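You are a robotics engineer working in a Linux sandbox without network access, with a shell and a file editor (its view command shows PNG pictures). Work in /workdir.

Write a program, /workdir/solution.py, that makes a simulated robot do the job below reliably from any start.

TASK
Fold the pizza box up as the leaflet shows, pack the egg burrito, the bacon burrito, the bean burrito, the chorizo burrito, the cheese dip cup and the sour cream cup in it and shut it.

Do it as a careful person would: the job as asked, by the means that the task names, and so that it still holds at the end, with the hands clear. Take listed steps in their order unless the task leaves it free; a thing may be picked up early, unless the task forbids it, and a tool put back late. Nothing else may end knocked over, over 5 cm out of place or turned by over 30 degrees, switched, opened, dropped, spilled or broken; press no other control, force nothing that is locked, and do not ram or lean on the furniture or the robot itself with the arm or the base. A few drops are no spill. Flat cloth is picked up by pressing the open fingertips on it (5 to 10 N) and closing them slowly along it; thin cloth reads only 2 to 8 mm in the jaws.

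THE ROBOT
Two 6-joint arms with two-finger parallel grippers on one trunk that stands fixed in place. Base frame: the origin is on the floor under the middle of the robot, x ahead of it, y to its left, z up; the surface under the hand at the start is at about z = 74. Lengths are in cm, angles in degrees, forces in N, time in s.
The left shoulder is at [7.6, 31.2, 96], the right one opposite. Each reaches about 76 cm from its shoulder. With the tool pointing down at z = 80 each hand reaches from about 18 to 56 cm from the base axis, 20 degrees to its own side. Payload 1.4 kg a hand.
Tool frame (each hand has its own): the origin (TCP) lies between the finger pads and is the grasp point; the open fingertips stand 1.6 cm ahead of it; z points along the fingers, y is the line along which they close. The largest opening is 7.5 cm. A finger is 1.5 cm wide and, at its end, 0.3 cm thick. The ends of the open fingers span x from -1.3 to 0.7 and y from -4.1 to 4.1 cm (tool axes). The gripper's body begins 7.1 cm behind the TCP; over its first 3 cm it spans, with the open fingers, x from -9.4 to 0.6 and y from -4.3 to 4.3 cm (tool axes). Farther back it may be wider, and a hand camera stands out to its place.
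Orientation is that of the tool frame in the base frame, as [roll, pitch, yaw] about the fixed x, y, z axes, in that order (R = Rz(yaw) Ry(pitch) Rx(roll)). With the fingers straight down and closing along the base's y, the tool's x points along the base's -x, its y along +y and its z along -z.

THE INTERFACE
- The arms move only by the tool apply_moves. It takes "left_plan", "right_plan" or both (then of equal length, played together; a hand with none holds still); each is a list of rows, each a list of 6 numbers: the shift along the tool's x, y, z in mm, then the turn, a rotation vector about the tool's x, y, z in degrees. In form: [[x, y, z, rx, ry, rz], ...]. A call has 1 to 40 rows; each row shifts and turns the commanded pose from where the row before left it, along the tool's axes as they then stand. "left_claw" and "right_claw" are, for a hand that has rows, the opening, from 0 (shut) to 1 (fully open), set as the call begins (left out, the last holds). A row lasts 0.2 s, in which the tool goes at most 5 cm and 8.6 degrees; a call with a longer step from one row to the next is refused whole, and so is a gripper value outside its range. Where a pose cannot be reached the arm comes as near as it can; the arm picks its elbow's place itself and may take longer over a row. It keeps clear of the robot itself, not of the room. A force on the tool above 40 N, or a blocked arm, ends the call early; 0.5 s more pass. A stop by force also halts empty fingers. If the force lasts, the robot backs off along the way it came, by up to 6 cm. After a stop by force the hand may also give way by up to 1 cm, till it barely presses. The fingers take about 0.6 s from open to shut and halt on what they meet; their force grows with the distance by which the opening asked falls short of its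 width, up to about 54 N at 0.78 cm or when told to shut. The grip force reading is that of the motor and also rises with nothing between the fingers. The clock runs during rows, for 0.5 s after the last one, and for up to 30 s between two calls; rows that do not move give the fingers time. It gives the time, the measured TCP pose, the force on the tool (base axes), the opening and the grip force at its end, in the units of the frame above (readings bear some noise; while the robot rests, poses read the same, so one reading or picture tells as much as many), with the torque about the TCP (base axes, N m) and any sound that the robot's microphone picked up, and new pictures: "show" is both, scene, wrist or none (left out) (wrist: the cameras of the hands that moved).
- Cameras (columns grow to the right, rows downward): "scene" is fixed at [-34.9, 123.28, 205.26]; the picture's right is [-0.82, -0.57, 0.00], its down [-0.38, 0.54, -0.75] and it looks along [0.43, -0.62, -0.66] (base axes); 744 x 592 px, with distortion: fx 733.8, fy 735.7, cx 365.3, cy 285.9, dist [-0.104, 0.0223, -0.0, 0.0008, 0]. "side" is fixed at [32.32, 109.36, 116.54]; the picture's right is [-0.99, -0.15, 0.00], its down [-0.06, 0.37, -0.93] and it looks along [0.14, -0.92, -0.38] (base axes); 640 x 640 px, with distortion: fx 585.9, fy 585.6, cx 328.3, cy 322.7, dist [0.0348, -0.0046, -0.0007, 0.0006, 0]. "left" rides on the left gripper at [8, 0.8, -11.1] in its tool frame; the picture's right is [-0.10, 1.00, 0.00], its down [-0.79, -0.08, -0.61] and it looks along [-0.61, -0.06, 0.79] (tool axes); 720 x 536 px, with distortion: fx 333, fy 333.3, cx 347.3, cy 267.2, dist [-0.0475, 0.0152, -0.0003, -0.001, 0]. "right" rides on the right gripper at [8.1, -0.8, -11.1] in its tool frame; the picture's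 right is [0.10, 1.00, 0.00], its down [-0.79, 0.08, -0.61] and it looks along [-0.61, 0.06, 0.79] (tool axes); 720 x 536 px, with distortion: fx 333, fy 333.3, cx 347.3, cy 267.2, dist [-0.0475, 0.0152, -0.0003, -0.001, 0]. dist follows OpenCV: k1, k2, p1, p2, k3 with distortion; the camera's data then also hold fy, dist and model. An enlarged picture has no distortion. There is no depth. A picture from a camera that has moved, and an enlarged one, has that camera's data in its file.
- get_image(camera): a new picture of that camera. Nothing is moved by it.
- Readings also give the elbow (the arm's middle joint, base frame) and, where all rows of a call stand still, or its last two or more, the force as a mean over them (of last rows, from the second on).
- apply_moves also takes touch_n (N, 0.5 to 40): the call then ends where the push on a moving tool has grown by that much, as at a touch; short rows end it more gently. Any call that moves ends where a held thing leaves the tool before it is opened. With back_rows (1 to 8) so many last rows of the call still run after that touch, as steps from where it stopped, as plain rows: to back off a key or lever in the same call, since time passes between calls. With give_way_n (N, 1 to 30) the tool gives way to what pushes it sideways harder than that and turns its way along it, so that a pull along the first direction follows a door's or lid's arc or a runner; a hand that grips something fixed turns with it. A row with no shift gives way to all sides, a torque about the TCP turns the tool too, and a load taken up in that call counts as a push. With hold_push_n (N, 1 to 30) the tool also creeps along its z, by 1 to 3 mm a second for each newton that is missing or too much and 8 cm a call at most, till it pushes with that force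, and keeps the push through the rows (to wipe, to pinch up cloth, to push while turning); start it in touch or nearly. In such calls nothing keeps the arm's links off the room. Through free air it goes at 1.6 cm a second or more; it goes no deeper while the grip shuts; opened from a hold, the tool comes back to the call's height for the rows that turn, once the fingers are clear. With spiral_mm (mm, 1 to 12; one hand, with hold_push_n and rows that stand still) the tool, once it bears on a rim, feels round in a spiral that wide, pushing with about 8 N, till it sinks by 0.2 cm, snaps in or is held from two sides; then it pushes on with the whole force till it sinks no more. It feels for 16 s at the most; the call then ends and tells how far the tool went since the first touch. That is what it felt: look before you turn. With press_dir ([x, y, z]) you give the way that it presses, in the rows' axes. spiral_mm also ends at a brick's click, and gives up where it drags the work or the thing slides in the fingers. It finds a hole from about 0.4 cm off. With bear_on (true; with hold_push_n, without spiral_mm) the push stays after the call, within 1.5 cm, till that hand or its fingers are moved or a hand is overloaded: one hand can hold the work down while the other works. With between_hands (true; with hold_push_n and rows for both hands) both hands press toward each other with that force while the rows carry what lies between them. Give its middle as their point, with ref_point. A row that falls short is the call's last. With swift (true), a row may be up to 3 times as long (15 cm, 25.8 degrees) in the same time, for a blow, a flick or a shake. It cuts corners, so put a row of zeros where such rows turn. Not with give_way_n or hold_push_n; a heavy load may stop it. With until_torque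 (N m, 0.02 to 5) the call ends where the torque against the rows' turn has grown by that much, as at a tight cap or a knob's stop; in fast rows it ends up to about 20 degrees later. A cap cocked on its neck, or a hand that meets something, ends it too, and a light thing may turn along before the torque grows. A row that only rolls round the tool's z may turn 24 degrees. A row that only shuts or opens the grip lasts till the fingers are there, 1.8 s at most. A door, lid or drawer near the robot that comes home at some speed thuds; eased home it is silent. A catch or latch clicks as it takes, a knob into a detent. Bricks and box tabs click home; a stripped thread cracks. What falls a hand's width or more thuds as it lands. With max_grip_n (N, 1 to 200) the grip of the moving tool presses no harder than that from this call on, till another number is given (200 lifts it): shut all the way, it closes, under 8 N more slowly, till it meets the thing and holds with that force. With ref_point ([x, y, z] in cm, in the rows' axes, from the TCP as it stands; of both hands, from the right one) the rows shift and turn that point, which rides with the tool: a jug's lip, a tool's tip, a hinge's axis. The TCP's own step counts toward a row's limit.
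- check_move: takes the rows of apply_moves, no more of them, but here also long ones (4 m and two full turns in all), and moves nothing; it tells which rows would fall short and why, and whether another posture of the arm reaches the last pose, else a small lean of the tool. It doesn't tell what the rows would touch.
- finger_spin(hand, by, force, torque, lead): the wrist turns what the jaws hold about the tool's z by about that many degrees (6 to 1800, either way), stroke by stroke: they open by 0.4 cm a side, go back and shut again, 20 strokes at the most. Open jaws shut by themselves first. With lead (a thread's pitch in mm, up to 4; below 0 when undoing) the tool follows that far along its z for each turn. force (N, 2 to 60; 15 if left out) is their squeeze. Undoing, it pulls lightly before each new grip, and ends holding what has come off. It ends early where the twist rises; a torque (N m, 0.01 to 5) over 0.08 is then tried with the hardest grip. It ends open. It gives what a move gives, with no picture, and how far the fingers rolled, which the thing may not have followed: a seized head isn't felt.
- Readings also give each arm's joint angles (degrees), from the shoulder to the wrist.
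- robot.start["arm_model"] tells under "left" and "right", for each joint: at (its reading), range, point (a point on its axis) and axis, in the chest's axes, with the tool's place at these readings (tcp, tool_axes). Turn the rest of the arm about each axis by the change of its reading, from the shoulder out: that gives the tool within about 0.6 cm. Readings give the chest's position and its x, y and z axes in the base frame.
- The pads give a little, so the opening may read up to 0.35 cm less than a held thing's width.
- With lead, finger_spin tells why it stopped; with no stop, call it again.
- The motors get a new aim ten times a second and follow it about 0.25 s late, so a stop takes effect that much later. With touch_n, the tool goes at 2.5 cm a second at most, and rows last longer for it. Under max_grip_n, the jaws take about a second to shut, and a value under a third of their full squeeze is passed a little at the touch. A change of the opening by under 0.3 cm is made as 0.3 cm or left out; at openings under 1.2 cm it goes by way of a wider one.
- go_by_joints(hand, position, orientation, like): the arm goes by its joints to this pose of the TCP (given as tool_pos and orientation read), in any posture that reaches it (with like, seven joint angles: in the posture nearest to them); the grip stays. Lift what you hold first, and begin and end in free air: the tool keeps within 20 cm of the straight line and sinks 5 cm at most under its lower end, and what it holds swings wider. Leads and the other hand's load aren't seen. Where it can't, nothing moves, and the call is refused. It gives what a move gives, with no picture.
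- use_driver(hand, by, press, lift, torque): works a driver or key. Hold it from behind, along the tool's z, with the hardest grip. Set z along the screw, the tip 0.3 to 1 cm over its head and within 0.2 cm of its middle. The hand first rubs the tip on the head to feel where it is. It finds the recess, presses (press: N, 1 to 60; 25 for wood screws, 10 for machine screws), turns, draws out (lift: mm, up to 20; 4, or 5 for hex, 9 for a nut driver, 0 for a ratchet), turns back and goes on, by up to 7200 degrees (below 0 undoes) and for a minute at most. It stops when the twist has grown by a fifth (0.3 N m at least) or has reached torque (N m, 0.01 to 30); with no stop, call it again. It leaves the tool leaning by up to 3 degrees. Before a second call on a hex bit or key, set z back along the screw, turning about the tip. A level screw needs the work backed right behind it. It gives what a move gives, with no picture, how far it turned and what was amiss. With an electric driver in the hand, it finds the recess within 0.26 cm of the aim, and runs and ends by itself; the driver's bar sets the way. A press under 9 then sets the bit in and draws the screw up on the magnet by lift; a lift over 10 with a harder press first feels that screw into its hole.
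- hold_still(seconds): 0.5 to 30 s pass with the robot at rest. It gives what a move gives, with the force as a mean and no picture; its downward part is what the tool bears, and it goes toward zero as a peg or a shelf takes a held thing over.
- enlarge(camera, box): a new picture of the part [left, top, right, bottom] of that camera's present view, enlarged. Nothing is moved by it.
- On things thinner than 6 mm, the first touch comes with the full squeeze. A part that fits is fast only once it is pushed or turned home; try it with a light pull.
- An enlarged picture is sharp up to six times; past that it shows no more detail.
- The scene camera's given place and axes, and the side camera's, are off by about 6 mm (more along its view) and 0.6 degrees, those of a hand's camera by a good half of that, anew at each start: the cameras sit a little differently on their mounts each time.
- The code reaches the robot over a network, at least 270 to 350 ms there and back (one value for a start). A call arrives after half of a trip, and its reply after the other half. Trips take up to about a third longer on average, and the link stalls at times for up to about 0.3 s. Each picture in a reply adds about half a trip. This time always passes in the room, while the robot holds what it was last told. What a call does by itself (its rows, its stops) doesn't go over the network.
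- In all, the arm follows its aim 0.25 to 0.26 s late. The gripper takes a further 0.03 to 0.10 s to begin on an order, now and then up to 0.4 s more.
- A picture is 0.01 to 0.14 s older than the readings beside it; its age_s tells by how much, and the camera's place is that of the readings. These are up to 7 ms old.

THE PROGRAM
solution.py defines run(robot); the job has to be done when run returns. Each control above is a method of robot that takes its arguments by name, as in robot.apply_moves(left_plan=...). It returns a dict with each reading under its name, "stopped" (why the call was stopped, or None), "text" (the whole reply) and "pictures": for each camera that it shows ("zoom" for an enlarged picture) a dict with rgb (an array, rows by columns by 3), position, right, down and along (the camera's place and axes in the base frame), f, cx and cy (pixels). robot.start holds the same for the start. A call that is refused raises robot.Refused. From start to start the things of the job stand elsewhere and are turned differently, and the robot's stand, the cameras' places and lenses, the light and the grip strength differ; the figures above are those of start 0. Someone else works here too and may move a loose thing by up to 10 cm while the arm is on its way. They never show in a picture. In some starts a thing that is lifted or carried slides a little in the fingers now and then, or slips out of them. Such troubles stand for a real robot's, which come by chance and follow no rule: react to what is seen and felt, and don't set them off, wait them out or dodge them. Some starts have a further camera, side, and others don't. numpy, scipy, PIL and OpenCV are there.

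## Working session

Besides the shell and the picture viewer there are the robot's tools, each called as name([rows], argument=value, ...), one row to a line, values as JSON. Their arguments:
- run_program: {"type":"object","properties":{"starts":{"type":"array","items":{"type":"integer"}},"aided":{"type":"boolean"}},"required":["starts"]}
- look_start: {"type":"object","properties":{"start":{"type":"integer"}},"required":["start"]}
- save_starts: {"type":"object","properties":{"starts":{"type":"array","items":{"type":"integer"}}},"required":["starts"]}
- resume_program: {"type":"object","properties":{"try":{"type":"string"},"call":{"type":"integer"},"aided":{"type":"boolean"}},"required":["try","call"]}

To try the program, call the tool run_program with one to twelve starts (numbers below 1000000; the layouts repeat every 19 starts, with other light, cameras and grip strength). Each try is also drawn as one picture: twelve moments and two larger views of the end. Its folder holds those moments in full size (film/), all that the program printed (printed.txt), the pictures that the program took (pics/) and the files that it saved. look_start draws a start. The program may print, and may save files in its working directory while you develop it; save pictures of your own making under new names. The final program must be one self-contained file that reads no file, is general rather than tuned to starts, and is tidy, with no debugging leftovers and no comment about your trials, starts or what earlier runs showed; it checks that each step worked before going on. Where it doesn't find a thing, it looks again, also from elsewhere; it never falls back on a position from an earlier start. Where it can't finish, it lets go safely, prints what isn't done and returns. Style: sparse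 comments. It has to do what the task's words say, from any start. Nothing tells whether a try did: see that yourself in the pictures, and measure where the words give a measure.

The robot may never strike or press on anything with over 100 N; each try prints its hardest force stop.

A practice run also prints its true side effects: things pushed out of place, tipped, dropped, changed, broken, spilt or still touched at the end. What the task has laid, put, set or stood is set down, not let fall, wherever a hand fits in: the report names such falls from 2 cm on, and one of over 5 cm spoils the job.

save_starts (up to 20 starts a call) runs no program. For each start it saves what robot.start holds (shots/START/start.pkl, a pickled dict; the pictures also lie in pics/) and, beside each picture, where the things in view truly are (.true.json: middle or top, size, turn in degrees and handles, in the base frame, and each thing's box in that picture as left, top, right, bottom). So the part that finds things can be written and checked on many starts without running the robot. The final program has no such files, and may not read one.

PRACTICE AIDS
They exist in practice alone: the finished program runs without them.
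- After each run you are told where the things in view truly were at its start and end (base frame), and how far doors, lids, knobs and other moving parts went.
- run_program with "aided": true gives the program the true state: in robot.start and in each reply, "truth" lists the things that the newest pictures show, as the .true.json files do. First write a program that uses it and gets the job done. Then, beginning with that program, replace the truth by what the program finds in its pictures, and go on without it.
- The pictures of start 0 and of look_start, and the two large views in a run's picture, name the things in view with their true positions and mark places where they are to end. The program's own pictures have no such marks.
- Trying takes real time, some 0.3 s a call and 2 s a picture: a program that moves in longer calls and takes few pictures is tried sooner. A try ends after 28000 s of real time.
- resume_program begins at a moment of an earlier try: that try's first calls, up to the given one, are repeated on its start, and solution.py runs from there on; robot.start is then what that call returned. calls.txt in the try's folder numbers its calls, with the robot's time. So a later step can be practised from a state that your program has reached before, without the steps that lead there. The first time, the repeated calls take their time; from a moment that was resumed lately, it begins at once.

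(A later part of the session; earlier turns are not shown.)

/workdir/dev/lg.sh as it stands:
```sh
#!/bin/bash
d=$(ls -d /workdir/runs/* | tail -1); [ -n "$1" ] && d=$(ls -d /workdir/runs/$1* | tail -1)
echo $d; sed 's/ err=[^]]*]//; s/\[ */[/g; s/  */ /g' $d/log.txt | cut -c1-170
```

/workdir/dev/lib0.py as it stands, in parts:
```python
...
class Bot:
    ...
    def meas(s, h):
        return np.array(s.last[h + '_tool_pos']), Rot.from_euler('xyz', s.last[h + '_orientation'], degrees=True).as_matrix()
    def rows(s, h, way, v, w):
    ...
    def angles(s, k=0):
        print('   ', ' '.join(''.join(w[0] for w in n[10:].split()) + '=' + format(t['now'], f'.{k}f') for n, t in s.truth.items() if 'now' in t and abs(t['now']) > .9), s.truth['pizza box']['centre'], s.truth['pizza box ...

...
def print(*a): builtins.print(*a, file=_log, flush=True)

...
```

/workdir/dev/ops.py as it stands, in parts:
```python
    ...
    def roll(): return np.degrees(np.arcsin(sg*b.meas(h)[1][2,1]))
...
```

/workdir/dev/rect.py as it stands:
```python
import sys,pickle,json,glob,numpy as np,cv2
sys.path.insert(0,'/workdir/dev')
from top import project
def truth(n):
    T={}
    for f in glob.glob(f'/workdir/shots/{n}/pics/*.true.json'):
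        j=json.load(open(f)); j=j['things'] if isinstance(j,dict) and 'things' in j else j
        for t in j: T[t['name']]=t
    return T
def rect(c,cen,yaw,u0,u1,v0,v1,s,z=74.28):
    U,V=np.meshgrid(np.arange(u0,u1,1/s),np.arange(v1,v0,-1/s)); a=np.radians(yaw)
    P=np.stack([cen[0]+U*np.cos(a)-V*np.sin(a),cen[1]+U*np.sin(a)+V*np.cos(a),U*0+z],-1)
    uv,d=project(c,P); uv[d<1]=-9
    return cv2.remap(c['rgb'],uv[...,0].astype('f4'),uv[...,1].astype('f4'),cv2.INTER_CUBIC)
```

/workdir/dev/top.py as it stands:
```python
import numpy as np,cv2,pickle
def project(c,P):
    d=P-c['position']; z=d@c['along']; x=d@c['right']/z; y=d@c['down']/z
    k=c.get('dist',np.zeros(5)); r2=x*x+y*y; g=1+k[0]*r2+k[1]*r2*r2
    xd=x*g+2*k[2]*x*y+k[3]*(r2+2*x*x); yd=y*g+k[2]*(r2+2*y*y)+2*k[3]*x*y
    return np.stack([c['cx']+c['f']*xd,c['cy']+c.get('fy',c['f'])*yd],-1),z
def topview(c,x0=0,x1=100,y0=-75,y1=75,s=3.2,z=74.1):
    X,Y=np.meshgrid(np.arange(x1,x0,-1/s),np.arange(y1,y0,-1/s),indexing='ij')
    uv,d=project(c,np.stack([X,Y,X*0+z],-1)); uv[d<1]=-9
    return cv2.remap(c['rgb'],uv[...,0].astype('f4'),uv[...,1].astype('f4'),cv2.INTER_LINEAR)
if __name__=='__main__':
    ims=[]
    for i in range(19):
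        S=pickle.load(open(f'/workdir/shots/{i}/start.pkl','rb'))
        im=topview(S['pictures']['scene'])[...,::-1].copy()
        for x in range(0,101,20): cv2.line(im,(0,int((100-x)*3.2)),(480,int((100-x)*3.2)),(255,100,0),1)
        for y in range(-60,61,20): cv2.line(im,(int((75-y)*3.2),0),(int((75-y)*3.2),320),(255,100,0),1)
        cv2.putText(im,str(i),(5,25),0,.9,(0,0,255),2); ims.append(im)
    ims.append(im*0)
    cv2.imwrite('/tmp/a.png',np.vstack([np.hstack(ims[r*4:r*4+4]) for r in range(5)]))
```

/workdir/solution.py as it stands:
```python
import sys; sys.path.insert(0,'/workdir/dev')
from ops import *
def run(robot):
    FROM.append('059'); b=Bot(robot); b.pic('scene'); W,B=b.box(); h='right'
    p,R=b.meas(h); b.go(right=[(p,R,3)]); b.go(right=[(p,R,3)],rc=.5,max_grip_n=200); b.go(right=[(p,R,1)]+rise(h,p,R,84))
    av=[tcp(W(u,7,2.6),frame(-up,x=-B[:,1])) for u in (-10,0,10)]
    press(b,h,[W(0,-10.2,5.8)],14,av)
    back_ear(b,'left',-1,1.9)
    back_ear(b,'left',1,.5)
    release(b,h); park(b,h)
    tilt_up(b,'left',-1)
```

View /tmp/a.png

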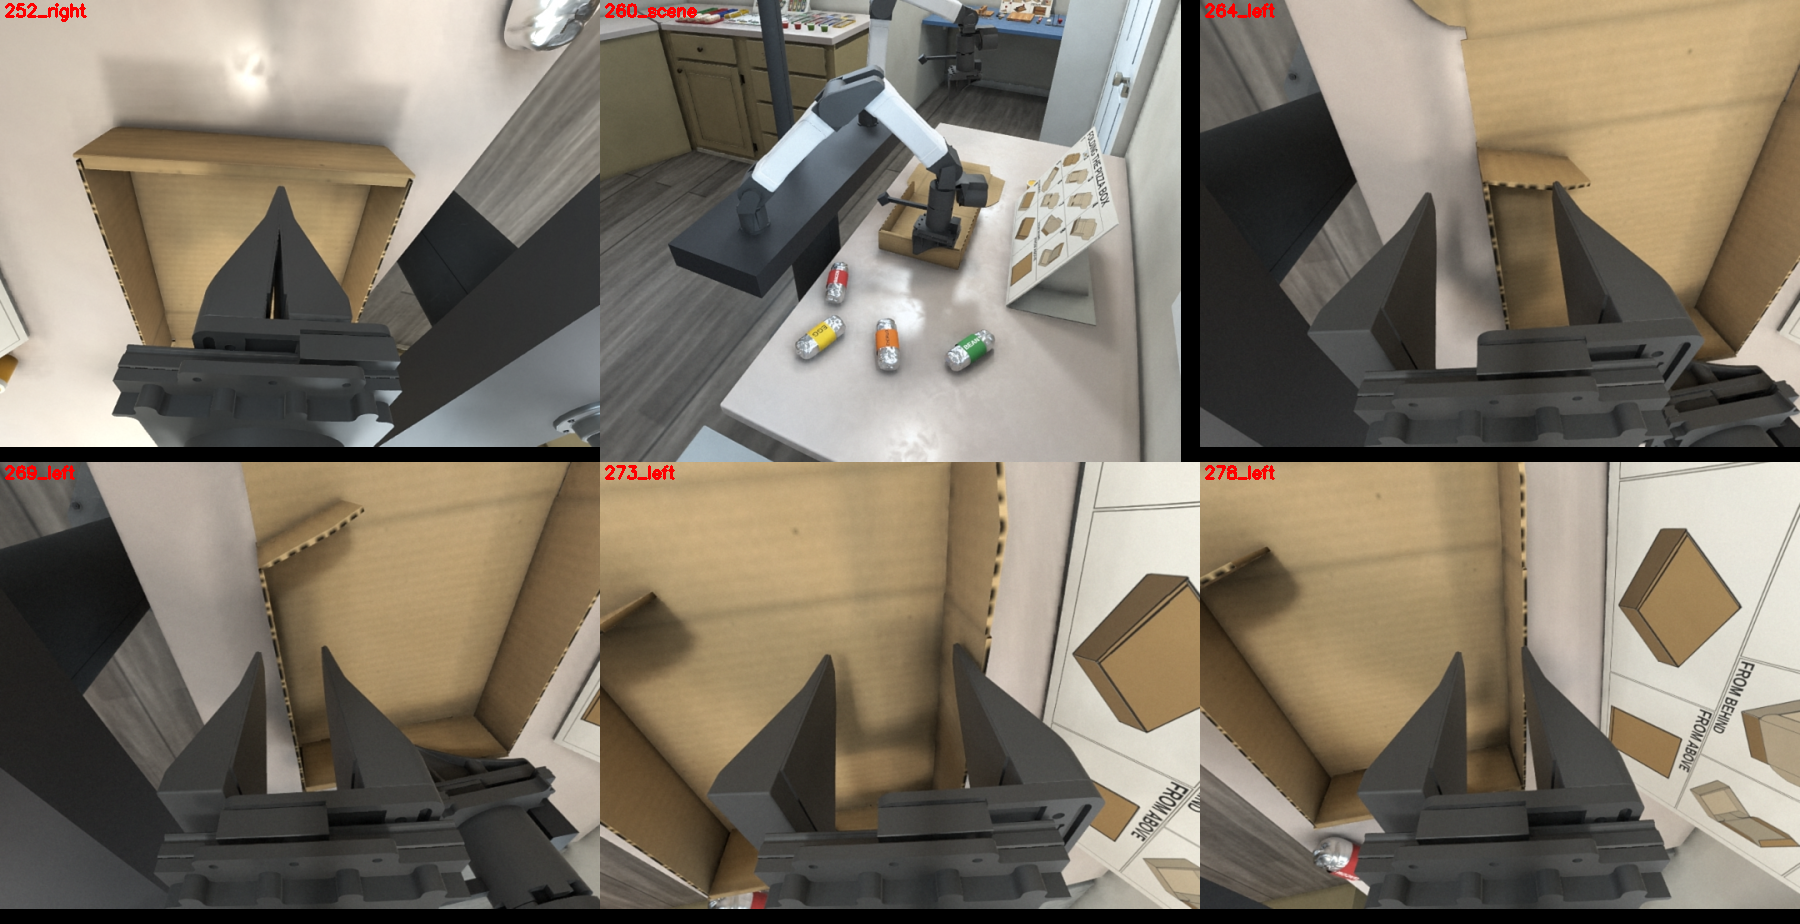

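```bash
cd /workdir; cat runs/*/log.txt | grep TXT | sed 's/[0-9.]\+/N/g' | sort | uniq -c | sort -rn | cut -c1-330 | head -30; grep -h '^# ' runs/*/text.txt | awk '{$1="";$2=""; print}' | cut -c1-90 | sed 's/[0-9.]\+/N/g' | sort | uniq -c | sort -rn | head; python3 -c "
import json,glob
j=json.load(open(glob.glob('shots/10/pics/*scene.true.json')[0])); j=j['things'] if isinstance(j,dict) else j
for t in j[:4]+j[-7:]: print(t)
"
```

```text
      6    TXT ['the left forearm leant on something, up to N N']
      6    TXT ['stopped in row N (right hand): the arm was blocked (hand on something outside); the commanded pose is now the measured one']
      4    TXT ["right hand out of reach, approached as far as the arm can: row N (row N: the arm would meet the robot's body; short by N cm and N degrees)"]
      3    TXT ['stopped in row N (right hand): the held thing left the tool; the commanded pose is now the measured one']
      3    TXT ['stopped in row N (right hand): the force on the tool passed its limit at N N (the readings are from after the stop); the commanded pose is now the measured one']
      3    TXT ['left hand out of reach, approached as far as the arm can: row N (row N: the arm would meet the other arm; short by N cm and N degrees)']
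      2    TXT ['stopped in row N (left hand): the held thing left the tool; the commanded pose is now the measured one']
      1    TXT ['the left forearm leant on something, up to N N', 'stopped in row N (right hand): the arm was blocked; the commanded pose is now the measured one']
      1    TXT ['stopped in row N (right hand): the arm was blocked; the commanded pose is now the measured one']
      1    TXT ['right hand out of reach, approached as far as the arm can: row N (row N: the arm would meet the other arm; short by N cm and N degrees)']
      1    TXT ['right hand out of reach, approached as far as the arm can: row N (row N: joint N at its end (N is at the shoulder); short by N cm and N degrees)']
      1    TXT ['left hand out of reach, approached as far as the arm can: row N (row N: the arm would meet the other arm; short by N cm and N degrees)', 'right hand out of reach, approached as far as the arm can: row N (row N: the arm would meet the other arm; short by N cm and N degrees)']
      1    TXT ["left hand out of reach, approached as far as the arm can: row N (row N: the arm would meet the robot's body; short by N cm and N degrees)"]
      1    TXT ["left hand out of reach, approached as far as the arm can: row N (row N: the arm would meet the robot's body; short by N cm and N degrees)", "stopped in row N (left hand): the arm was blocked (arm near the robot's body); the commanded pose is now the measured one"]
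    700   None t: N
    424   None taken
      4   None N times; it has an f, cx and cy of its own
      3   stopped in row N (right hand): the held thing left the tool; the commanded pose is now t
      2   stopped in row N (left hand): the held thing left the tool; the commanded pose is now th
      1   stopped in row N (right hand): the force on the tool passed its limit at N N (the readi
      1   stopped in row N (right hand): the arm was blocked; the commanded pose is now the measur
      1   stopped in row N (left hand): the arm was blocked (arm near the robot's body); the comm
{'name': 'pizza box', 'centre': [39.1, -0.7, 74.1], 'size': [20.3, 21.3, 0.3], 'yaw': 25.0, 'tilt': 0, 'foot_top_z': [74.0, 74.3], 'box': [374, 262, 483, 329]}
{'name': 'egg burrito', 'centre': [30.6, -44.4, 75.8], 'size': [11.2, 4.2, 3.6], 'yaw': -110.0, 'tilt': 0, 'foot_top_z': [74.0, 77.6], 'box': [249, 404, 315, 461]}
{'name': 'pizza box inside', 'top': [39.0, -0.6, 74.3], 'size': [17.6, 17.6], 'yaw': 25.0}
{'name': 'bacon burrito', 'centre': [26.3, -29.7, 75.8], 'size': [11.2, 4.2, 3.6], 'yaw': 110.0, 'tilt': 0, 'foot_top_z': [74.0, 77.6], 'box': [289, 336, 318, 389]}
{'name': 'pizza box lid flap', 'centre': [22.6, 34.4, 74.1], 'handles': [[22.0, 35.8, 74.1]], 'moves': 'turns', 'axis': [0.91, 0.43, 0.0], 'pivot': [23.6, 32.3, 74.1], 'now': 0.0, 'shut_open': [90.0, 0.0], 'box': [373, 197, 443, 207]}
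{'name': 'pizza box lid', 'centre': [27.9, 23.1, 74.1], 'moves': 'turns', 'axis': [0.91, 0.43, 0.0], 'pivot': [32.2, 13.9, 74.1], 'now': 0.0, 'shut_open': [90.0, 0.0], 'box': [372, 206, 458, 250]}
{'name': 'pizza box right back ear', 'centre': [45.2, 16.7, 74.1], 'handles': [[43.8, 18.6, 74.1]], 'moves': 'turns', 'axis': [0.91, 0.43, 0.0], 'pivot': [46.5, 14.1, 74.1], 'now': 0.0, 'shut_open': [90.0, 0.0], 'box': [461, 248, 487, 263]}
{'name': 'pizza box left lid wing', 'centre': [17.0, 18.4, 74.1], 'handles': [[14.9, 18.8, 74.1]], 'moves': 'turns', 'axis': [-0.43, 0.91, 0.0], 'pivot': [19.1, 19.0, 74.1], 'now': 0.0, 'shut_open': [90.0, 0.0], 'box': [354, 208, 375, 249]}
{'name': 'pizza box back wall', 'centre': [33.4, 11.4, 74.1], 'moves': 'turns', 'axis': [0.91, 0.43, 0.0], 'pivot': [34.6, 8.9, 74.1], 'now': -0.0, 'shut_open': [90.0, 0.0], 'box': [373, 249, 464, 264]}
{'name': 'peg tin', 'centre': [38.0, -94.0, 76.2], 'size': [13.0, 11.0, 4.5], 'yaw': -90.0, 'tilt': 0, 'foot_top_z': [74.0, 78.5]}
{'name': 'pizza box left front ear', 'centre': [33.1, -18.2, 74.1], 'handles': [[35.0, -19.8, 74.1]], 'moves': 'turns', 'axis': [-0.91, -0.43, 0.0], 'pivot': [31.8, -15.6, 74.1], 'now': -0.0, 'shut_open': [90.0, 0.0], 'box': [352, 327, 379, 349]}
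```

```bash
cd /workdir; for r in 038 047 049 050; do echo "== $r"; cat runs/${r}*/solution.py | tail -n +3; done; dev/lg.sh 038 | head -70
```

```text
== 038
def run(robot):
    b=Bot(robot); park(b,'right'); park(b,'left')
    for side in (1,-1):
        for k in range(1):
            W,B=b.box()
            h=crease(b,W(10.15*side,0),B[:,0]*side,5.55,('left','right'))
            if h: break
            return
        if h: park(b,h)
        b.pic('scene'); b.angles()
import sys; sys.path.insert(0,'/workdir/dev')
from ops import *
def run(robot):
    b=Bot(robot); park(b,'right'); park(b,'left')
    for side in (1,-1):
        for k in range(1):
            W,B=b.box()
            h=crease(b,W(10.15*side,0),B[:,0]*side,5.55,('left','right'))
            if h: break
            return
        if h: park(b,h)
        b.pic('scene'); b.angles()
== 047
def run(robot):
    FROM.append('038'); b=Bot(robot); b.pic('scene'); W,B=b.box()
    av=[x for su in (1,-1) for x in ear_path(b,'right',su,-1,142 if su<0 else 104)[::2]]
    press(b,'left',[W(0,8,0)],20,av)
    ear(b,'right',1,-1,104); ear(b,'right',-1,-1,142); release(b,'left'); b.pic('scene')
    G=front_up(b,'right'); b.pic('scene'); front_over(b,'right',*G)
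== 049
def run(robot):
    FROM.append('047'); b=Bot(robot); b.pic('scene'); W,B=b.box()
    G=front_up(b,'right'); b.pic('scene'); front_over(b,'right',*G)
== 050
def run(robot):
    FROM.append('049'); b=Bot(robot); b.pic('scene'); W,B=b.box()
    G=b.meas('left') if robot.start['t'] else (W(-10.6,5,3.3),frame(-up,y=-B[:,0]*-1)@Ry(-28))
    front_over(b,'right',G[0]*[1,1,0]+[0,0,77.3],G[1])
/workdir/runs/038_start12
#1 r p=[30.1 -41.8 94.9] F=[-0.1 -1.5 1.6] w=7.49 g=0.2
#2 l p=[29.8 42.3 95.4] F=[0.9 -1.7 -2.2] w=7.49 g=0.1
plan (24.6, 'left', -7, 1, -15, 9, 1.0)
#3 l p=[52.3 17.3 78.5] F=[0.4 -0.6 -3. ] w=6.5 g=0.1
#4 touch l p=[52. 17.2 76.4] F=[-0.1 -0.6 -5.1] w=6.5 g=0.0
#5 slide l p=[51.4 17. 76.3] F=[-3.6 -2.3 -2.4] w=6.53 g=0.8
#6 slide l p=[51.1 16.8 76.3] F=[-4.5 -2.6 -2.4] w=6.53 g=1.1
#7 slide l p=[49.6 16.3 76.5] F=[-3.9 -2.3 -3.6] w=6.53 g=1.2
 [41.4, 4.6, 74.2] 25.0 0
#9 press l p=[48.9 16.8 75.4] F=[-1.8 -1.4 -21.7] w=6.47 g=0.0
 level -6 0.1 -0.64
#10 press l p=[48.8 16.7 75.4] F=[-1.6 -1.2 -21.3] w=6.5 g=0.0
 level -4.8 0.0 -0.67
#11 press l p=[48.7 16.7 75.3] F=[-2. -1.3 -21.3] w=6.5 g=0.0
 level -3.6 -0.1 -0.22
#12 press l p=[48.7 16.7 75.3] F=[-2.2 -1.6 -21. ] w=6.5 g=0.1
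 level -3.1 -0.6 -0.28
#13 press l p=[48.7 16.7 75.3] F=[-2.5 -1.5 -21.4] w=6.47 g=0.0
 level -2.6 -0.6 0.64
#14 nip l p=[48.7 16.7 75.3] F=[-2.7 -1.6 -21.6] w=6.34 g=9.3
#15 lift l p=[47.2 16.3 76.3] F=[-3.2 -0.1 -13.7] w=4.55 g=0.1
 rs=4 [41.4, 4.7, 74.1] 25.0 0
#17 back l p=[49. 17.2 75.8] F=[1.4 0.8 -15.5] w=5.95 g=0.1
#18 close l p=[48.9 17.3 75.7] F=[1.4 0.5 -19.9] w=2.99 g=2.9
 [41.1, 4.7, 74.2] 26.0 0
#20 up l p=[46.7 16.4 75.5] F=[-1.7 1.1 -6.1] w=0.0 g=0.1
 rbe=0 rs=0 [41.0, 5.0, 74.1] 26.0 0
MISSED
#22 l p=[46.4 16.8 81.3] F=[-1.7 -0.7 2.2] w=0.0 g=0.1
 rbe=0 rs=4 [41.0, 5.0, 74.1] 26.0 0
```

```bash
cd /workdir; python3 -c "
import pickle,cv2,numpy as np,sys
sys.path.insert(0,'dev')
from rect import *
for i in range(0,19,3):
    S=pickle.load(open(f'shots/{i}/start.pkl','rb')); T=truth(i)
    a=S['arm_model']['left']
    j=a['joints'] if 'joints' in a else a
    print(i,T['pizza box']['foot_top_z'],T['pizza box']['size'],S['chest position'],[ (k, np.round(S['pictures'][k]['position']), S['pictures'][k]['rgb'].shape, round(S['pictures'][k]['f'])) for k in ('scene','side','left')])
print(a)
"; ls runs | head -70 | tr '\n' ' '; for d in runs/0[0-2]*; do ls $d/pics 2>/dev/null| grep zoom.png | head -3 | sed "s|^|$d/|"; done | head -20
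```

```text
0 [74.0, 74.3] [20.3, 21.3, 0.3] [-0.0, 0.0, 96.02] [('scene', array([-35., 123., 205.]), (592, 744, 3), 734), ('side', array([ 32., 109., 117.]), (640, 640, 3), 586), ('left', array([ 17.,  49., 112.]), (536, 720, 3), 333)]
3 [74.0, 74.3] [20.3, 21.3, 0.3] [0.01, 0.0, 95.99] [('scene', array([ 43., -86., 147.]), (592, 744, 3), 525), ('side', array([-25., 106., 135.]), (640, 640, 3), 741), ('left', array([ 23.,  39., 109.]), (536, 720, 3), 333)]
6 [74.0, 74.3] [20.3, 21.3, 0.3] [0.0, 0.0, 96.0] [('scene', array([  1.,  -1., 147.]), (592, 744, 3), 361), ('side', array([ 60.,  83., 116.]), (640, 640, 3), 732), ('left', array([ 23.,  37., 106.]), (536, 720, 3), 333)]
9 [74.0, 74.3] [20.3, 21.3, 0.3] [0.01, -0.0, 96.0] [('scene', array([-24., -52., 148.]), (592, 744, 3), 575), ('side', array([ 32., 104., 109.]), (640, 640, 3), 713), ('left', array([ 18.,  48., 111.]), (536, 720, 3), 333)]
12 [74.0, 74.3] [20.3, 21.3, 0.3] [-0.01, -0.01, 96.0] [('scene', array([ 71.,  73., 154.]), (592, 744, 3), 484), ('side', array([-11., 168., 143.]), (640, 640, 3), 864), ('left', array([ 19.,  46., 112.]), (536, 720, 3), 333)]
15 [74.0, 74.3] [20.3, 21.3, 0.3] [-0.0, -0.0, 96.01] [('scene', array([ -10., -151.,  175.]), (592, 744, 3), 734), ('side', array([ 17.,  82., 119.]), (640, 640, 3), 608), ('left', array([ 19.,   2., 106.]), (536, 720, 3), 333)]
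18 [74.0, 74.3] [20.3, 21.3, 0.3] [0.01, -0.0, 96.0] [('scene', array([ 67.,  44., 174.]), (592, 744, 3), 450), ('side', array([   3., -102.,  112.]), (640, 640, 3), 549), ('left', array([ 23.,  39., 106.]), (536, 720, 3), 333)]
{'at': [-14.9, 7.37, 0.0, 103.48, 69.54, 91.11, -14.74], 'range': [[-148.0, 173.0], [-88.0, 118.0], [0.0, 0.0], [2.0, 175.0], [-88.0, 88.0], [2.0, 178.0], [-118.0, 118.0]], 'point': [[6.0, 30.0, -4.09], [7.93, 30.51, 0.0], [7.93, 30.51, 0.0], [11.21, 31.38, 26.18], [35.4, 37.82, 23.07], [39.16, 38.82, 15.64], [35.31, 37.87, 12.14]], 'axis': [[0.0, 0.0, -1.0], [-0.2571, 0.9664, 0.0], [0.0, 0.0, 0.0], [-0.2571, 0.9664, 0.0], [-0.2571, 0.9664, 0.0], [0.9664, 0.2571, -0.0068], [0.0116, -0.017, 0.9998]], 'slides': [False, False, False, False, False, False, False], 'tcp': [30.75, 38.08, -0.91], 'tool_axes': [[-0.9999, -0.0027, 0.0116], [-0.0025, 0.9999, 0.017], [-0.0116, 0.017, -0.9998]]}
002_start6 003_start0 004_start0 005_start0 006_start0 007_start0 008_start0 009_start0 010_start0 011_start0 012_start0 013_start0 014_start0 015_start0 016_start5 017_start4 018_start5 019_start5 020_start5 021_start5 022_start5 023_start0 024_start0 025_start5 026_start0 027_start0 028_start4 029_start4 030_start3 030_start4 031_start3 031_start4 032_start3 032_start4 033_start3 033_start4 034_start4 035_start10 035_start2 035_start4 035_start9 036_start10 037_start10 037_start12 038_start10 038_start12 039_start10 040_start10 041_start10 042_start10 043_start10 044_start10 045_start10 046_start10 047_start10 048_start10 049_start10 050_start10 051_start10 052_start10 053_start10 054_start10 055_start10 056_start10 057_start10 058_start10 059_start10 runs/002_start6/001_zoom.png
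runs/002_start6/002_zoom.png
runs/002_start6/003_zoom.png
runs/003_start0/010_zoom.png
runs/003_start0/012_zoom.png
runs/004_start0/012_zoom.png
runs/004_start0/020_zoom.png
runs/004_start0/022_zoom.png
runs/005_start0/012_zoom.png
runs/005_start0/015_zoom.png
runs/005_start0/017_zoom.png
runs/006_start0/009_zoom.png
runs/006_start0/011_zoom.png
runs/006_start0/014_zoom.png
runs/007_start0/009_zoom.png
runs/007_start0/011_zoom.png
runs/007_start0/014_zoom.png
runs/008_start0/010_zoom.png
runs/008_start0/014_zoom.png
runs/008_start0/017_zoom.png
```

```bash
mkdir -p /workdir/dev/src; cd /workdir/dev; cat > src/1_geom.py <<'EOF'
"""Fold the pizza box as the leaflet shows, pack four burritos and two cups, and shut it."""
import math
import re

import cv2
import numpy as np
from scipy.spatial.transform import Rotation

TABLE = 74.0
U, V, UP = np.eye(3)
DOWN = np.diag([-1., 1., -1.])
TIP = np.array([-.3, 0., 1.6])


class Failed(Exception):
    """A step did not work."""


# ---------------------------------------------------------------- geometry

def turn(axis, degrees):
    v = np.asarray(axis, float) * np.radians(degrees)[..., None]
    return Rotation.from_rotvec(v.reshape(-1, 3)).as_matrix().reshape(*v.shape[:-1], 3, 3)


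def rotvec(R):
    return np.degrees(Rotation.from_matrix(R.reshape(-1, 3, 3)).as_rotvec()).reshape(*R.shape[:-2], 3)


def pose(p=(0, 0, 0), R=np.eye(3)):
    p = np.asarray(p, float)
    T = np.zeros((*np.broadcast_shapes(p.shape[:-1], R.shape[:-2]), 4, 4))
    T[..., :3, :3], T[..., :3, 3], T[..., 3, 3] = R, p, 1
    return T


def pos(T):
    return T[..., :3, 3]


def rot(T):
    return T[..., :3, :3]


def spin(R, v):
    return (R @ np.asarray(v, float)[..., None])[..., 0]


def at(T, p):
    return spin(rot(T), p) + pos(T)


def inverse(T):
    R = np.swapaxes(rot(T), -1, -2)
    return pose(-spin(R, pos(T)), R)


def norm(v):
    return np.linalg.norm(v, axis=-1)


def unit(v):
    return v / np.maximum(norm(v), 1e-9)[..., None]


def touch(point, R, spot=TIP):
    """The tool pose that puts a spot of the tool on the point."""
    return pose(np.asarray(point, float) - spin(R, spot), R)


def blend(A, B, share):
    share = np.asarray(share, float)[..., None]
    change = rotvec(np.swapaxes(rot(A), -1, -2) @ rot(B))
    return pose(pos(A) + (pos(B) - pos(A)) * share, rot(A) @ turn(change * share, 1.))


def flat(x, y, yaw, z=TABLE):
    return pose((x, y, z), turn(UP, yaw))


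def yaw_of(T):
    return math.degrees(math.atan2(T[1, 0], T[0, 0]))


def sin(degrees):
    return np.sin(np.radians(degrees))


def cos(degrees):
    return np.cos(np.radians(degrees))


def grid(*values):
    return [g.ravel().astype(float) for g in np.meshgrid(*values, indexing='ij')]


# ---------------------------------------------------------------- the blank

def mirrored(half):
    return half + [(-x, y) for x, y in half[::-1]]


def flipped(outline):
    return [(-x, y) for x, y in outline[::-1]]


EAR = [(.25, 0), (5.4, 0), (5.4, 4.), (4.4, 5.9), (.25, 5.9)]
WING = [(.45, 0), (19.8, 0), (18.1, 4.45), (5.6, 4.45), (4.3, 4), (2.7, 3), (1.55, 2), (.8, 1)]
# panel: parent, hinge point and heading on the parent, outline (along the hinge, outward)
PANELS = {
    'base': (None, (0, 0), 0, mirrored([(10.15, -10.66), (10.15, 10.66)])),
    'far side': ('base', (10.15, 0), -90, mirrored([(10.3, 0), (10.3, 5.55)])),
    'near side': ('base', (-10.15, 0), 90, mirrored([(10.3, 0), (10.3, 5.55)])),
    'far front ear': ('far side', (10.3, 0), -90, flipped(EAR)),
    'far back ear': ('far side', (-10.3, 0), 90, EAR),
    'near front ear': ('near side', (-10.3, 0), 90, EAR),
    'near back ear': ('near side', (10.3, 0), -90, flipped(EAR)),
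    'front': ('base', (0, -10.66), 180, mirrored([(10., 0), (10., 5.48)])),
    'top': ('front', (0, 5.48), 0, mirrored([(10., 0), (10., .7)])),
    'inner': ('top', (0, .7), 0, mirrored([(9.7, 0), (9.7, 5.2)])),
    'back': ('base', (0, 10.66), 0, mirrored([(10., 0), (10., 5.5)])),
    'lid': ('back', (0, 5.5), 0, mirrored([(9.7, 0), (9.7, 20.3)])),
    'far wing': ('lid', (9.7, 0), -90, flipped(WING)),
    'near wing': ('lid', (-9.7, 0), 90, WING),
    'flap': ('lid', (0, 20.3), 0, mirrored([(9.1, 0), (7.9, 4.65)])),
}
NAMES = list(PANELS)
CARD = .15
MOUNTS = np.array([flat(*hinge, heading, 0 if parent else CARD) for parent, hinge, heading, _ in PANELS.values()])
OUTLINES = [np.array(panel[3], float) for panel in PANELS.values()]


def panel_frames(angles):
    """The panels' frames in the box frame (u away from the robot, v toward the lid)."""
    frames = MOUNTS @ pose(R=turn(U, angles))
    for i, (parent, *_) in enumerate(PANELS.values()):
        if parent:
            frames[..., i, :, :] = frames[..., NAMES.index(parent), :, :] @ frames[..., i, :, :]
    return frames
EOF
cat > mk.py <<'EOF'
import glob,sys
open('/workdir/dev/core.py','w').write('\n\n'.join(open(f).read() for f in sorted(glob.glob('/workdir/dev/src/*.py'))))
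EOF
python3 mk.py; cat > /tmp/w/ov.py <<'EOF'
import sys,json,glob,pickle; sys.path.insert(0,'/workdir/dev')
from core import *
from rect import truth,rect
from top import project
n=int(sys.argv[1]); cam=sys.argv[2]
S=pickle.load(open(f'/workdir/shots/{n}/start.pkl','rb')); T=truth(n)['pizza box']
print(T)
EOF
ls /workdir/runs/003_start0/pics /workdir/runs/002_start6/pics | head -60 | tr '\n' ' '; cat /workdir/runs/059_start10/pics/252_right.json
```

```text
/workdir/runs/002_start6/pics: 000_left.json 000_left.png 000_right.json 000_right.png 000_scene.json 000_scene.png 000_side.json 000_side.png 001_zoom.json 001_zoom.png 002_zoom.json 002_zoom.png 003_zoom.json 003_zoom.png 004_zoom.json 004_zoom.png 005_zoom.json 005_zoom.png  /workdir/runs/003_start0/pics: 000_left.json 000_left.png 000_right.json 000_right.png 000_scene.json 000_scene.png 000_side.json 000_side.png 001_left.json 001_left.png 001_right.json 001_right.png 001_scene.json 001_scene.png 003_right.json 003_right.png 003_scene.json 003_scene.png 004_left.json 004_left.png 004_scene.json 004_scene.png 005_right.json 005_right.png 006_left.json 006_left.png 006_scene.json 006_scene.png 007_right.json 007_right.png 008_left.json 008_left.png 008_scene.json 008_scene.png 009_right.json 009_right.png 010_zoom.json 010_zoom.png 011_left.json {"position": [41.18, -18.97, 94.63], "right": [-0.9214, -0.3837, 0.0605], "down": [-0.266, 0.7366, 0.6218], "along": [-0.2832, 0.5568, -0.7808], "f": 333.0, "cx": 347.3, "cy": 267.2, "fy": 333.3, "dist": [-0.0475, 0.0152, -0.0003, -0.001, 0], "model": "radial", "age_s": 0.048}
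```

```bash
cd /workdir/dev; cat > src/2_vision.py <<'EOF'
# ---------------------------------------------------------------- pictures

class View:
    """A picture with its camera. The error of the camera's pose is reckoned about the pivot."""

    def __init__(self, picture, pivot=None, shift=(0, 0, 0)):
        axes = np.column_stack([picture['right'], picture['down'], picture['along']])
        camera = pose(picture['position'], Rotation.from_matrix(axes).as_matrix())
        self.pivot = camera if pivot is None else pivot
        self.mount = pose(shift) @ inverse(self.pivot) @ camera
        self.focus = np.array([picture['f'], picture.get('fy') or picture['f']])
        self.middle = np.array([picture['cx'], picture['cy']])
        dist = picture.get('dist')
        self.dist = np.zeros(5) if dist is None else np.asarray(dist, float)
        self.rgb = np.asarray(picture['rgb'])
        smooth = cv2.GaussianBlur(self.rgb.astype(np.float32), (0, 0), .9) + 4
        self.light = np.log(smooth.mean(2))
        self.warmth = np.log(smooth[..., 0] / smooth[..., 2])
        self.green = np.log(smooth[..., 1] ** 2 / (smooth[..., 0] * smooth[..., 2]))

    def camera(self, error=np.zeros(6)):
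        return self.pivot @ small_pose(error) @ self.mount

    def pixels(self, p):
        """Where points in the camera's frame appear."""
        xy = np.clip(p[..., :2] / np.maximum(p[..., 2:], 1e-3), -1.6, 1.6)
        x, y, r2 = xy[..., 0], xy[..., 1], (xy ** 2).sum(-1)
        k1, k2, p1, p2, k3 = self.dist[:5]
        skew = np.stack([2 * p1 * x * y + p2 * (r2 + 2 * x * x), p1 * (r2 + 2 * y * y) + 2 * p2 * x * y], -1)
        return (xy * (1 + r2 * (k1 + r2 * (k2 + r2 * k3)))[..., None] + skew) * self.focus + self.middle

    def rays(self, pixels):
        ray = np.concatenate([(pixels - self.middle) / self.focus, np.ones_like(pixels[..., :1], float)], -1)
        for _ in range(6):
            ray[..., :2] += (pixels - self.pixels(ray)) / self.focus
        return ray

    def inside(self, pixels, rim=3):
        return ((pixels > rim) & (pixels < np.array(self.light.shape[::-1]) - 1 - rim)).all(-1)

    @staticmethod
    def read(image, pixels):
        pixels = pixels.astype(np.float32)
        return cv2.remap(image, pixels[..., 0], pixels[..., 1], cv2.INTER_LINEAR, borderMode=cv2.BORDER_REPLICATE)


def small_pose(error):
    return pose(error[..., 3:], turn(error[..., :3], 1.))


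def edge_samples(step=.45):
    panel, point, along = [], [], []
    for i, outline in enumerate(OUTLINES):
        for a, b in zip(outline, np.roll(outline, -1, 0)):
            count = max(1, round(norm(b - a) / step))
            for share in (np.arange(count) + .5) / count:
                panel.append(i)
                point.append([*(a + (b - a) * share), 0])
                along.append([*unit(b - a), 0])
    return np.array(panel), np.array(point), np.array(along)


EDGE_PANEL, EDGE_POINT, EDGE_ALONG = edge_samples()
# A state is: the camera's error (6), the box's x, y, z, its tilts and yaw, and the panels' angles.
ERROR, PLACE, ANGLES = slice(0, 6), slice(6, 12), slice(12, None)


def box_pose(place):
    return pose(place[..., :3], turn(UP, place[..., 5]) @ turn(U, place[..., 3]) @ turn(V, place[..., 4]))


def frames_in_camera(view, state):
    box = inverse(view.camera(state[..., ERROR])) @ box_pose(state[..., PLACE])
    return box[..., None, :, :] @ panel_frames(state[..., ANGLES])


def card_depth(frames, rays):
    """How far along each ray from the camera it meets card, in lengths of the ray."""
    depth = np.full(len(rays), np.inf)
    for back, outline in zip(inverse(frames), OUTLINES):
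        eye, way = pos(back), rays @ rot(back).T
        far = -eye[2] / np.where(abs(way[:, 2]) < 1e-9, 1e-9, way[:, 2])
        offset = (eye + way * far[:, None])[:, None, :2] - outline
        side = unit(np.roll(outline, -1, 0) - outline)
        within = (side[:, 0] * offset[..., 1] - side[:, 1] * offset[..., 0] > -.05).all(1)
        depth = np.where(within & (far > 0), np.minimum(depth, far), depth)
    return depth


def outline_in_view(view, frames):
    """The edge samples that stand against the background: panel, point on it, pixel and outward direction."""
    own = frames[EDGE_PANEL]
    point = at(own, EDGE_POINT)
    across = unit(np.cross(spin(rot(own), EDGE_ALONG), point))
    across *= np.sign((across * spin(rot(own), np.cross(EDGE_ALONG, UP))).sum(1))[:, None]
    local = EDGE_POINT + UP * CARD * np.sign((across * own[:, :3, 2]).sum(1))[:, None]
    point = at(own, local)
    pixel = view.pixels(point)
    tangent = unit(view.pixels(point + .1 * spin(rot(own), EDGE_ALONG)) - pixel)
    normal = tangent[:, ::-1] * [1, -1]
    normal *= np.sign((normal * (view.pixels(point + .1 * across) - pixel)).sum(1))[:, None]
    free = np.isinf(card_depth(frames, point + .12 * across)) & np.isinf(card_depth(frames, point + .6 * across))
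    keep = free & (point[:, 2] > 3) & view.inside(pixel)
    return EDGE_PANEL[keep], local[keep], pixel[keep], normal[keep]


def card_edges(view, pixel, normal, reach):
    """How much each place along the normals looks like the step from card to table, and whether it can be seen."""
    steps = np.arange(-reach - 2, reach + 3.)
    line = pixel[:, None] + normal[:, None] * steps[:, None]
    warmth, light = view.read(view.warmth, line), view.read(view.light, line)
    seen = view.inside(line[:, 4:]) & (light[:, 4:] > np.percentile(view.light[::8, ::8], 85) - .85)
    return np.clip((warmth[:, :-4] - warmth[:, 4:] - .1) / .25, 0, 2) * seen, seen


def fit_box(view, start, spread, widths=(24, 16, 11, 7, 5, 3.5, 2.5, 2, 1.6)):
    """The state near the start that lays the box's outline on the picture, how many samples agree and disagree."""
    state, free = start.copy(), np.flatnonzero(spread)
    agree = disagree = 0
    for width in widths:
        panel, local, pixel, normal = outline_in_view(view, frames_in_camera(view, state))
        if len(panel) < 10:
            break
        reach = int(width * 2.5) + 2
        steps = np.arange(-reach, reach + 1.)
        edge, seen = card_edges(view, pixel, normal, reach)
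        peak = (edge ** .5 * np.exp(-.5 * (steps / width) ** 2)).argmax(1)
        near = edge ** 2 * (abs(steps - steps[peak, None]) <= 4)
        offset = near @ steps / (near.sum(1) + 1e-9)
        strength = np.minimum(np.sqrt(near.max(1)), 1)
        trials = np.tile(state, (len(free) + 1, 1))
        trials[np.arange(len(free)) + 1, free] += .02
        moved = view.pixels(at(frames_in_camera(view, trials)[:, panel], local))
        slope = ((moved[1:] - moved[0]) * normal).sum(-1).T / .02
        change = np.zeros(len(free))
        for _ in range(5):
            miss = offset - slope @ change
            weight = strength / (1 + (miss / width) ** 2) ** 2 / (width * 1.5) ** 2
            normal_matrix = slope.T @ (slope * weight[:, None]) + np.diag(spread[free] ** -2.)
            change = np.linalg.solve(normal_matrix, slope.T @ (weight * offset) + (start - state)[free] / spread[free] ** 2)
        state[free] += change
        good = (strength > .3) & (abs(miss) < 2)
        agree, disagree = good.sum(), (~good & seen[:, reach]).sum()
    return state, agree, disagree
EOF
python3 mk.py; cat > viz.py <<'EOF'
import sys; sys.path.insert(0,'/workdir/dev')
from core import *
def draw(view,state,im=None,col=(255,0,0),allp=False):
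    im=view.rgb[...,::-1].copy() if im is None else im
    F=frames_in_camera(view,state)
    if allp:
        P=at(F[EDGE_PANEL],EDGE_POINT); vis=card_depth(F,P)>1-.5/norm(P); px=view.pixels(P)[vis&(P[:,2]>2)]
    else: px=outline_in_view(view,F)[2]
    for p in px: cv2.circle(im,(int(p[0]*8),int(p[1]*8)),8,col,-1,cv2.LINE_AA,3)
    return im
def sheet(ims,cols,W,name='/tmp/a.png'):
    o=[]; H=int(W*.75)
    for im in ims:
        s=min(W/im.shape[1],H/im.shape[0]); r=cv2.resize(im,None,fx=s,fy=s,interpolation=cv2.INTER_AREA); c=np.zeros((H,W,3),np.uint8); c[:r.shape[0],:r.shape[1]]=r[:H,:W]; o.append(c)
    while len(o)%cols: o.append(o[0]*0)
    cv2.imwrite(name,np.vstack([np.hstack(o[i:i+cols]) for i in range(0,len(o),cols)]))
def label(im,t): cv2.putText(im,t,(5,26),0,.9,(0,0,255),2); return im
def tool(S,h): return pose(S[h+'_tool_pos'],Rotation.from_euler('xyz',S[h+'_orientation'],degrees=True).as_matrix())
np.set_printoptions(suppress=True,precision=2,linewidth=200)
EOF
cat > /tmp/w/t1.py <<'EOF'
import sys,pickle,time; sys.path.insert(0,'/workdir/dev')
from viz import *
from rect import truth
ims=[]
for n in range(19):
    S=pickle.load(open(f'/workdir/shots/{n}/start.pkl','rb')); T=truth(n)['pizza box']
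    for h in('left','right'):
        v=View(S['pictures'][h],tool(S,h)); x=np.zeros(27); x[PLACE]=[*T['centre'][:2],74,0,0,T['yaw']]
        sp=np.zeros(27); sp[:6]=[3,3,3,.6,.6,.6]; t=time.time()
        y,a,d=fit_box(v,x,sp)
        print(n,h[0],y[:6],a,d,round(time.time()-t,2))
        if a>100 and len(ims)<6: ims.append(label(draw(v,y,draw(v,x,col=(0,200,0))),f'{n}{h}'))
sheet(ims,3,660)
EOF
python3 /tmp/w/t1.py
```

```text
0 l [ 0.26 -0.4   0.15 -0.03 -0.28  0.07] 261 36 0.07
0 r [ 0.86  1.31  0.59  0.02  0.09 -0.13] 154 5 0.06
1 l [-0.06 -0.16 -2.22  0.28  0.45 -0.33] 188 38 0.06
1 r [ 1.4  -0.65  0.95  0.23 -0.09  0.21] 91 11 0.06
2 l [-3.74 -2.3   1.06  0.18  1.11  0.3 ] 148 27 0.06
2 r [ 0.77  0.88  0.92  0.21  0.05 -0.1 ] 123 7 0.06
3 l [ 1.42 -0.65  0.97 -0.2   0.45 -0.53] 194 25 0.06
3 r [-0.79 -2.24  0.23  0.68  0.2  -0.51] 178 8 0.06
4 l [-0.3  -3.34 -2.93 -0.22  0.58  0.21] 231 3 0.06
4 r [-2.05  2.08  0.04 -0.11  0.24 -0.27] 109 4 0.06
5 l [ 0.76  2.09  0.39 -0.16 -0.39  0.23] 135 2 0.06
5 r [ 2.4  -4.39 -1.32  0.57 -0.73  0.38] 113 0 0.06
6 l [ 0.91  1.17  1.84 -0.02  0.02  0.18] 142 2 0.06
6 r [-1.43  0.35 -0.44 -0.34  0.5  -0.  ] 117 12 0.06
7 l [ 0.19 -0.4   3.41  0.2  -0.36  0.58] 286 39 0.07
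7 r [-1.34 -3.79  2.94  0.19  0.02 -0.34] 221 24 0.07
8 l [-0.09  3.11 -5.25  0.05  0.18  0.32] 225 23 0.06
8 r [ 2.19  0.8   0.02  0.11 -0.32  0.09] 191 21 0.06
9 l [ 0.12 -3.04 -1.81 -0.44  0.63  0.26] 190 33 0.06
9 r [-0.12 -2.3   1.81  0.02 -0.14  0.08] 72 0 0.06
10 l [-1.62 -2.27  2.11 -0.09  0.59 -0.06] 106 28 0.06
10 r [-0.23  2.18  0.14  0.13  0.46 -0.24] 121 8 0.06
11 l [-0.22 -4.95  1.22  0.13  1.07  0.31] 208 10 0.06
11 r [-0.84 -1.36  1.61  0.02  0.95 -0.24] 320 27 0.07
12 l [-0.49  1.2   0.34 -0.15 -0.01  0.7 ] 216 25 0.07
12 r [ 1.74 -1.59  2.13  0.57 -0.37  0.06] 183 22 0.06
13 l [-1.26 -0.61  0.42  0.15  0.43  0.28] 303 34 0.07
13 r [ 0.53 -2.43  1.41  0.58 -0.17 -0.39] 177 33 0.06
14 l [ 2.53  1.01 -0.5  -0.26 -0.18 -0.15] 183 13 0.06
14 r [ 0.55 -1.38 -1.76 -0.07  0.42  0.59] 245 14 0.07
15 l [-3.14  1.36 -1.69  0.24  1.38 -0.43] 271 10 0.07
15 r [ 1.17 -1.63  0.68  1.07 -0.5  -0.34] 229 19 0.06
16 l [-1.3   0.99  0.43  0.43  0.64 -0.96] 232 25 0.07
16 r [-1.69 -0.05  5.3   0.28  0.63 -0.15] 162 6 0.06
17 l [ 1.64  1.57 -1.25 -0.5  -0.39  0.52] 152 15 0.06
17 r [-1.42 -0.46  1.41 -0.45  0.41  0.11] 145 20 0.06
18 l [ 1.82 -0.62  1.57  0.07  0.43 -0.05] 152 2 0.06
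18 r [-0.38  1.76  5.29  0.15  0.33 -0.11] 208 24 0.06
```

View /tmp/a.png

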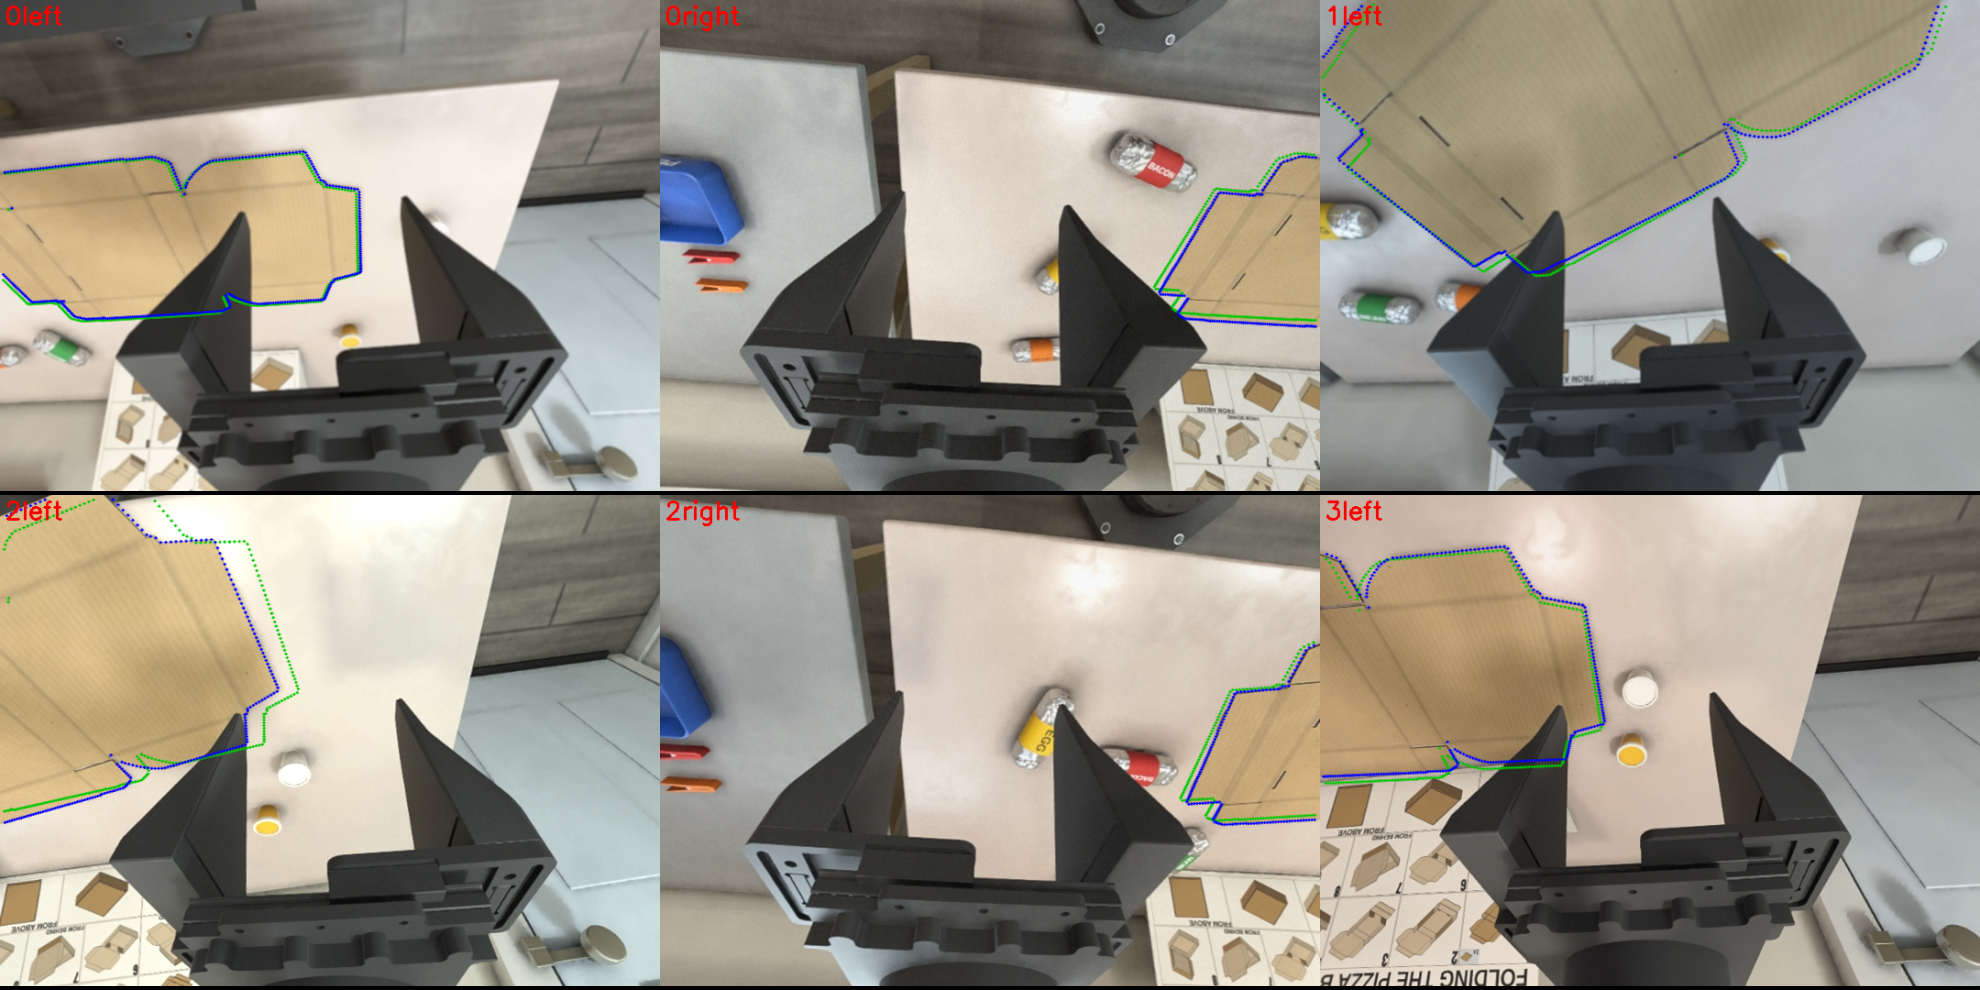

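```bash
cd /workdir/dev; cat > /tmp/w/t2.py <<'EOF'
import sys,pickle,time; sys.path.insert(0,'/workdir/dev')
from viz import *
from rect import truth
s=26; Vv,Uu=np.meshgrid(np.arange(-24,43,1/s),np.arange(-17,17,1/s)); P=np.stack([Uu,Vv,Uu*0+.3],-1)
acc=np.zeros((*Uu.shape,3)); cnt=np.zeros(Uu.shape)
for n in range(19):
    S=pickle.load(open(f'/workdir/shots/{n}/start.pkl','rb')); T=truth(n)['pizza box']
    for h in('left','right'):
        v=View(S['pictures'][h],tool(S,h)); x=np.zeros(27); x[PLACE]=[*T['centre'][:2],74,0,0,T['yaw']]
        sp=np.zeros(27); sp[:6]=[3,3,3,.6,.6,.6]
        y,a,d=fit_box(v,x,sp)
        Q=at(inverse(v.camera(y[:6]))@box_pose(y[PLACE]),P); px=v.pixels(Q)
        im=v.read(v.rgb,px).astype(float); L=v.read(v.light,px)
        ok=v.inside(px)&(cv2.morphologyEx((L>np.percentile(v.light,85)-.9).astype('u1'),cv2.MORPH_CLOSE,np.ones((25,25))) >0)
        ok=cv2.erode(ok.astype('u1'),np.ones((9,9)))>0
        w=ok/Q[...,2]**4; acc+=im*w[...,None]; cnt+=w
im=np.clip((acc/(cnt[...,None]+1e-20)-60)*1.5,0,255).astype('u1')[...,::-1].copy()
for F,o in zip(panel_frames(np.zeros(15)),OUTLINES):
    for p in at(F,np.c_[o,np.zeros(len(o))]): cv2.circle(im,(int((p[1]+24)*s),int((p[0]+17)*s)),2,(255,0,0),-1)
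cv2.imwrite('/tmp/a.png',im)
EOF
python3 /tmp/w/t2.py
```

```text
(no output)
```

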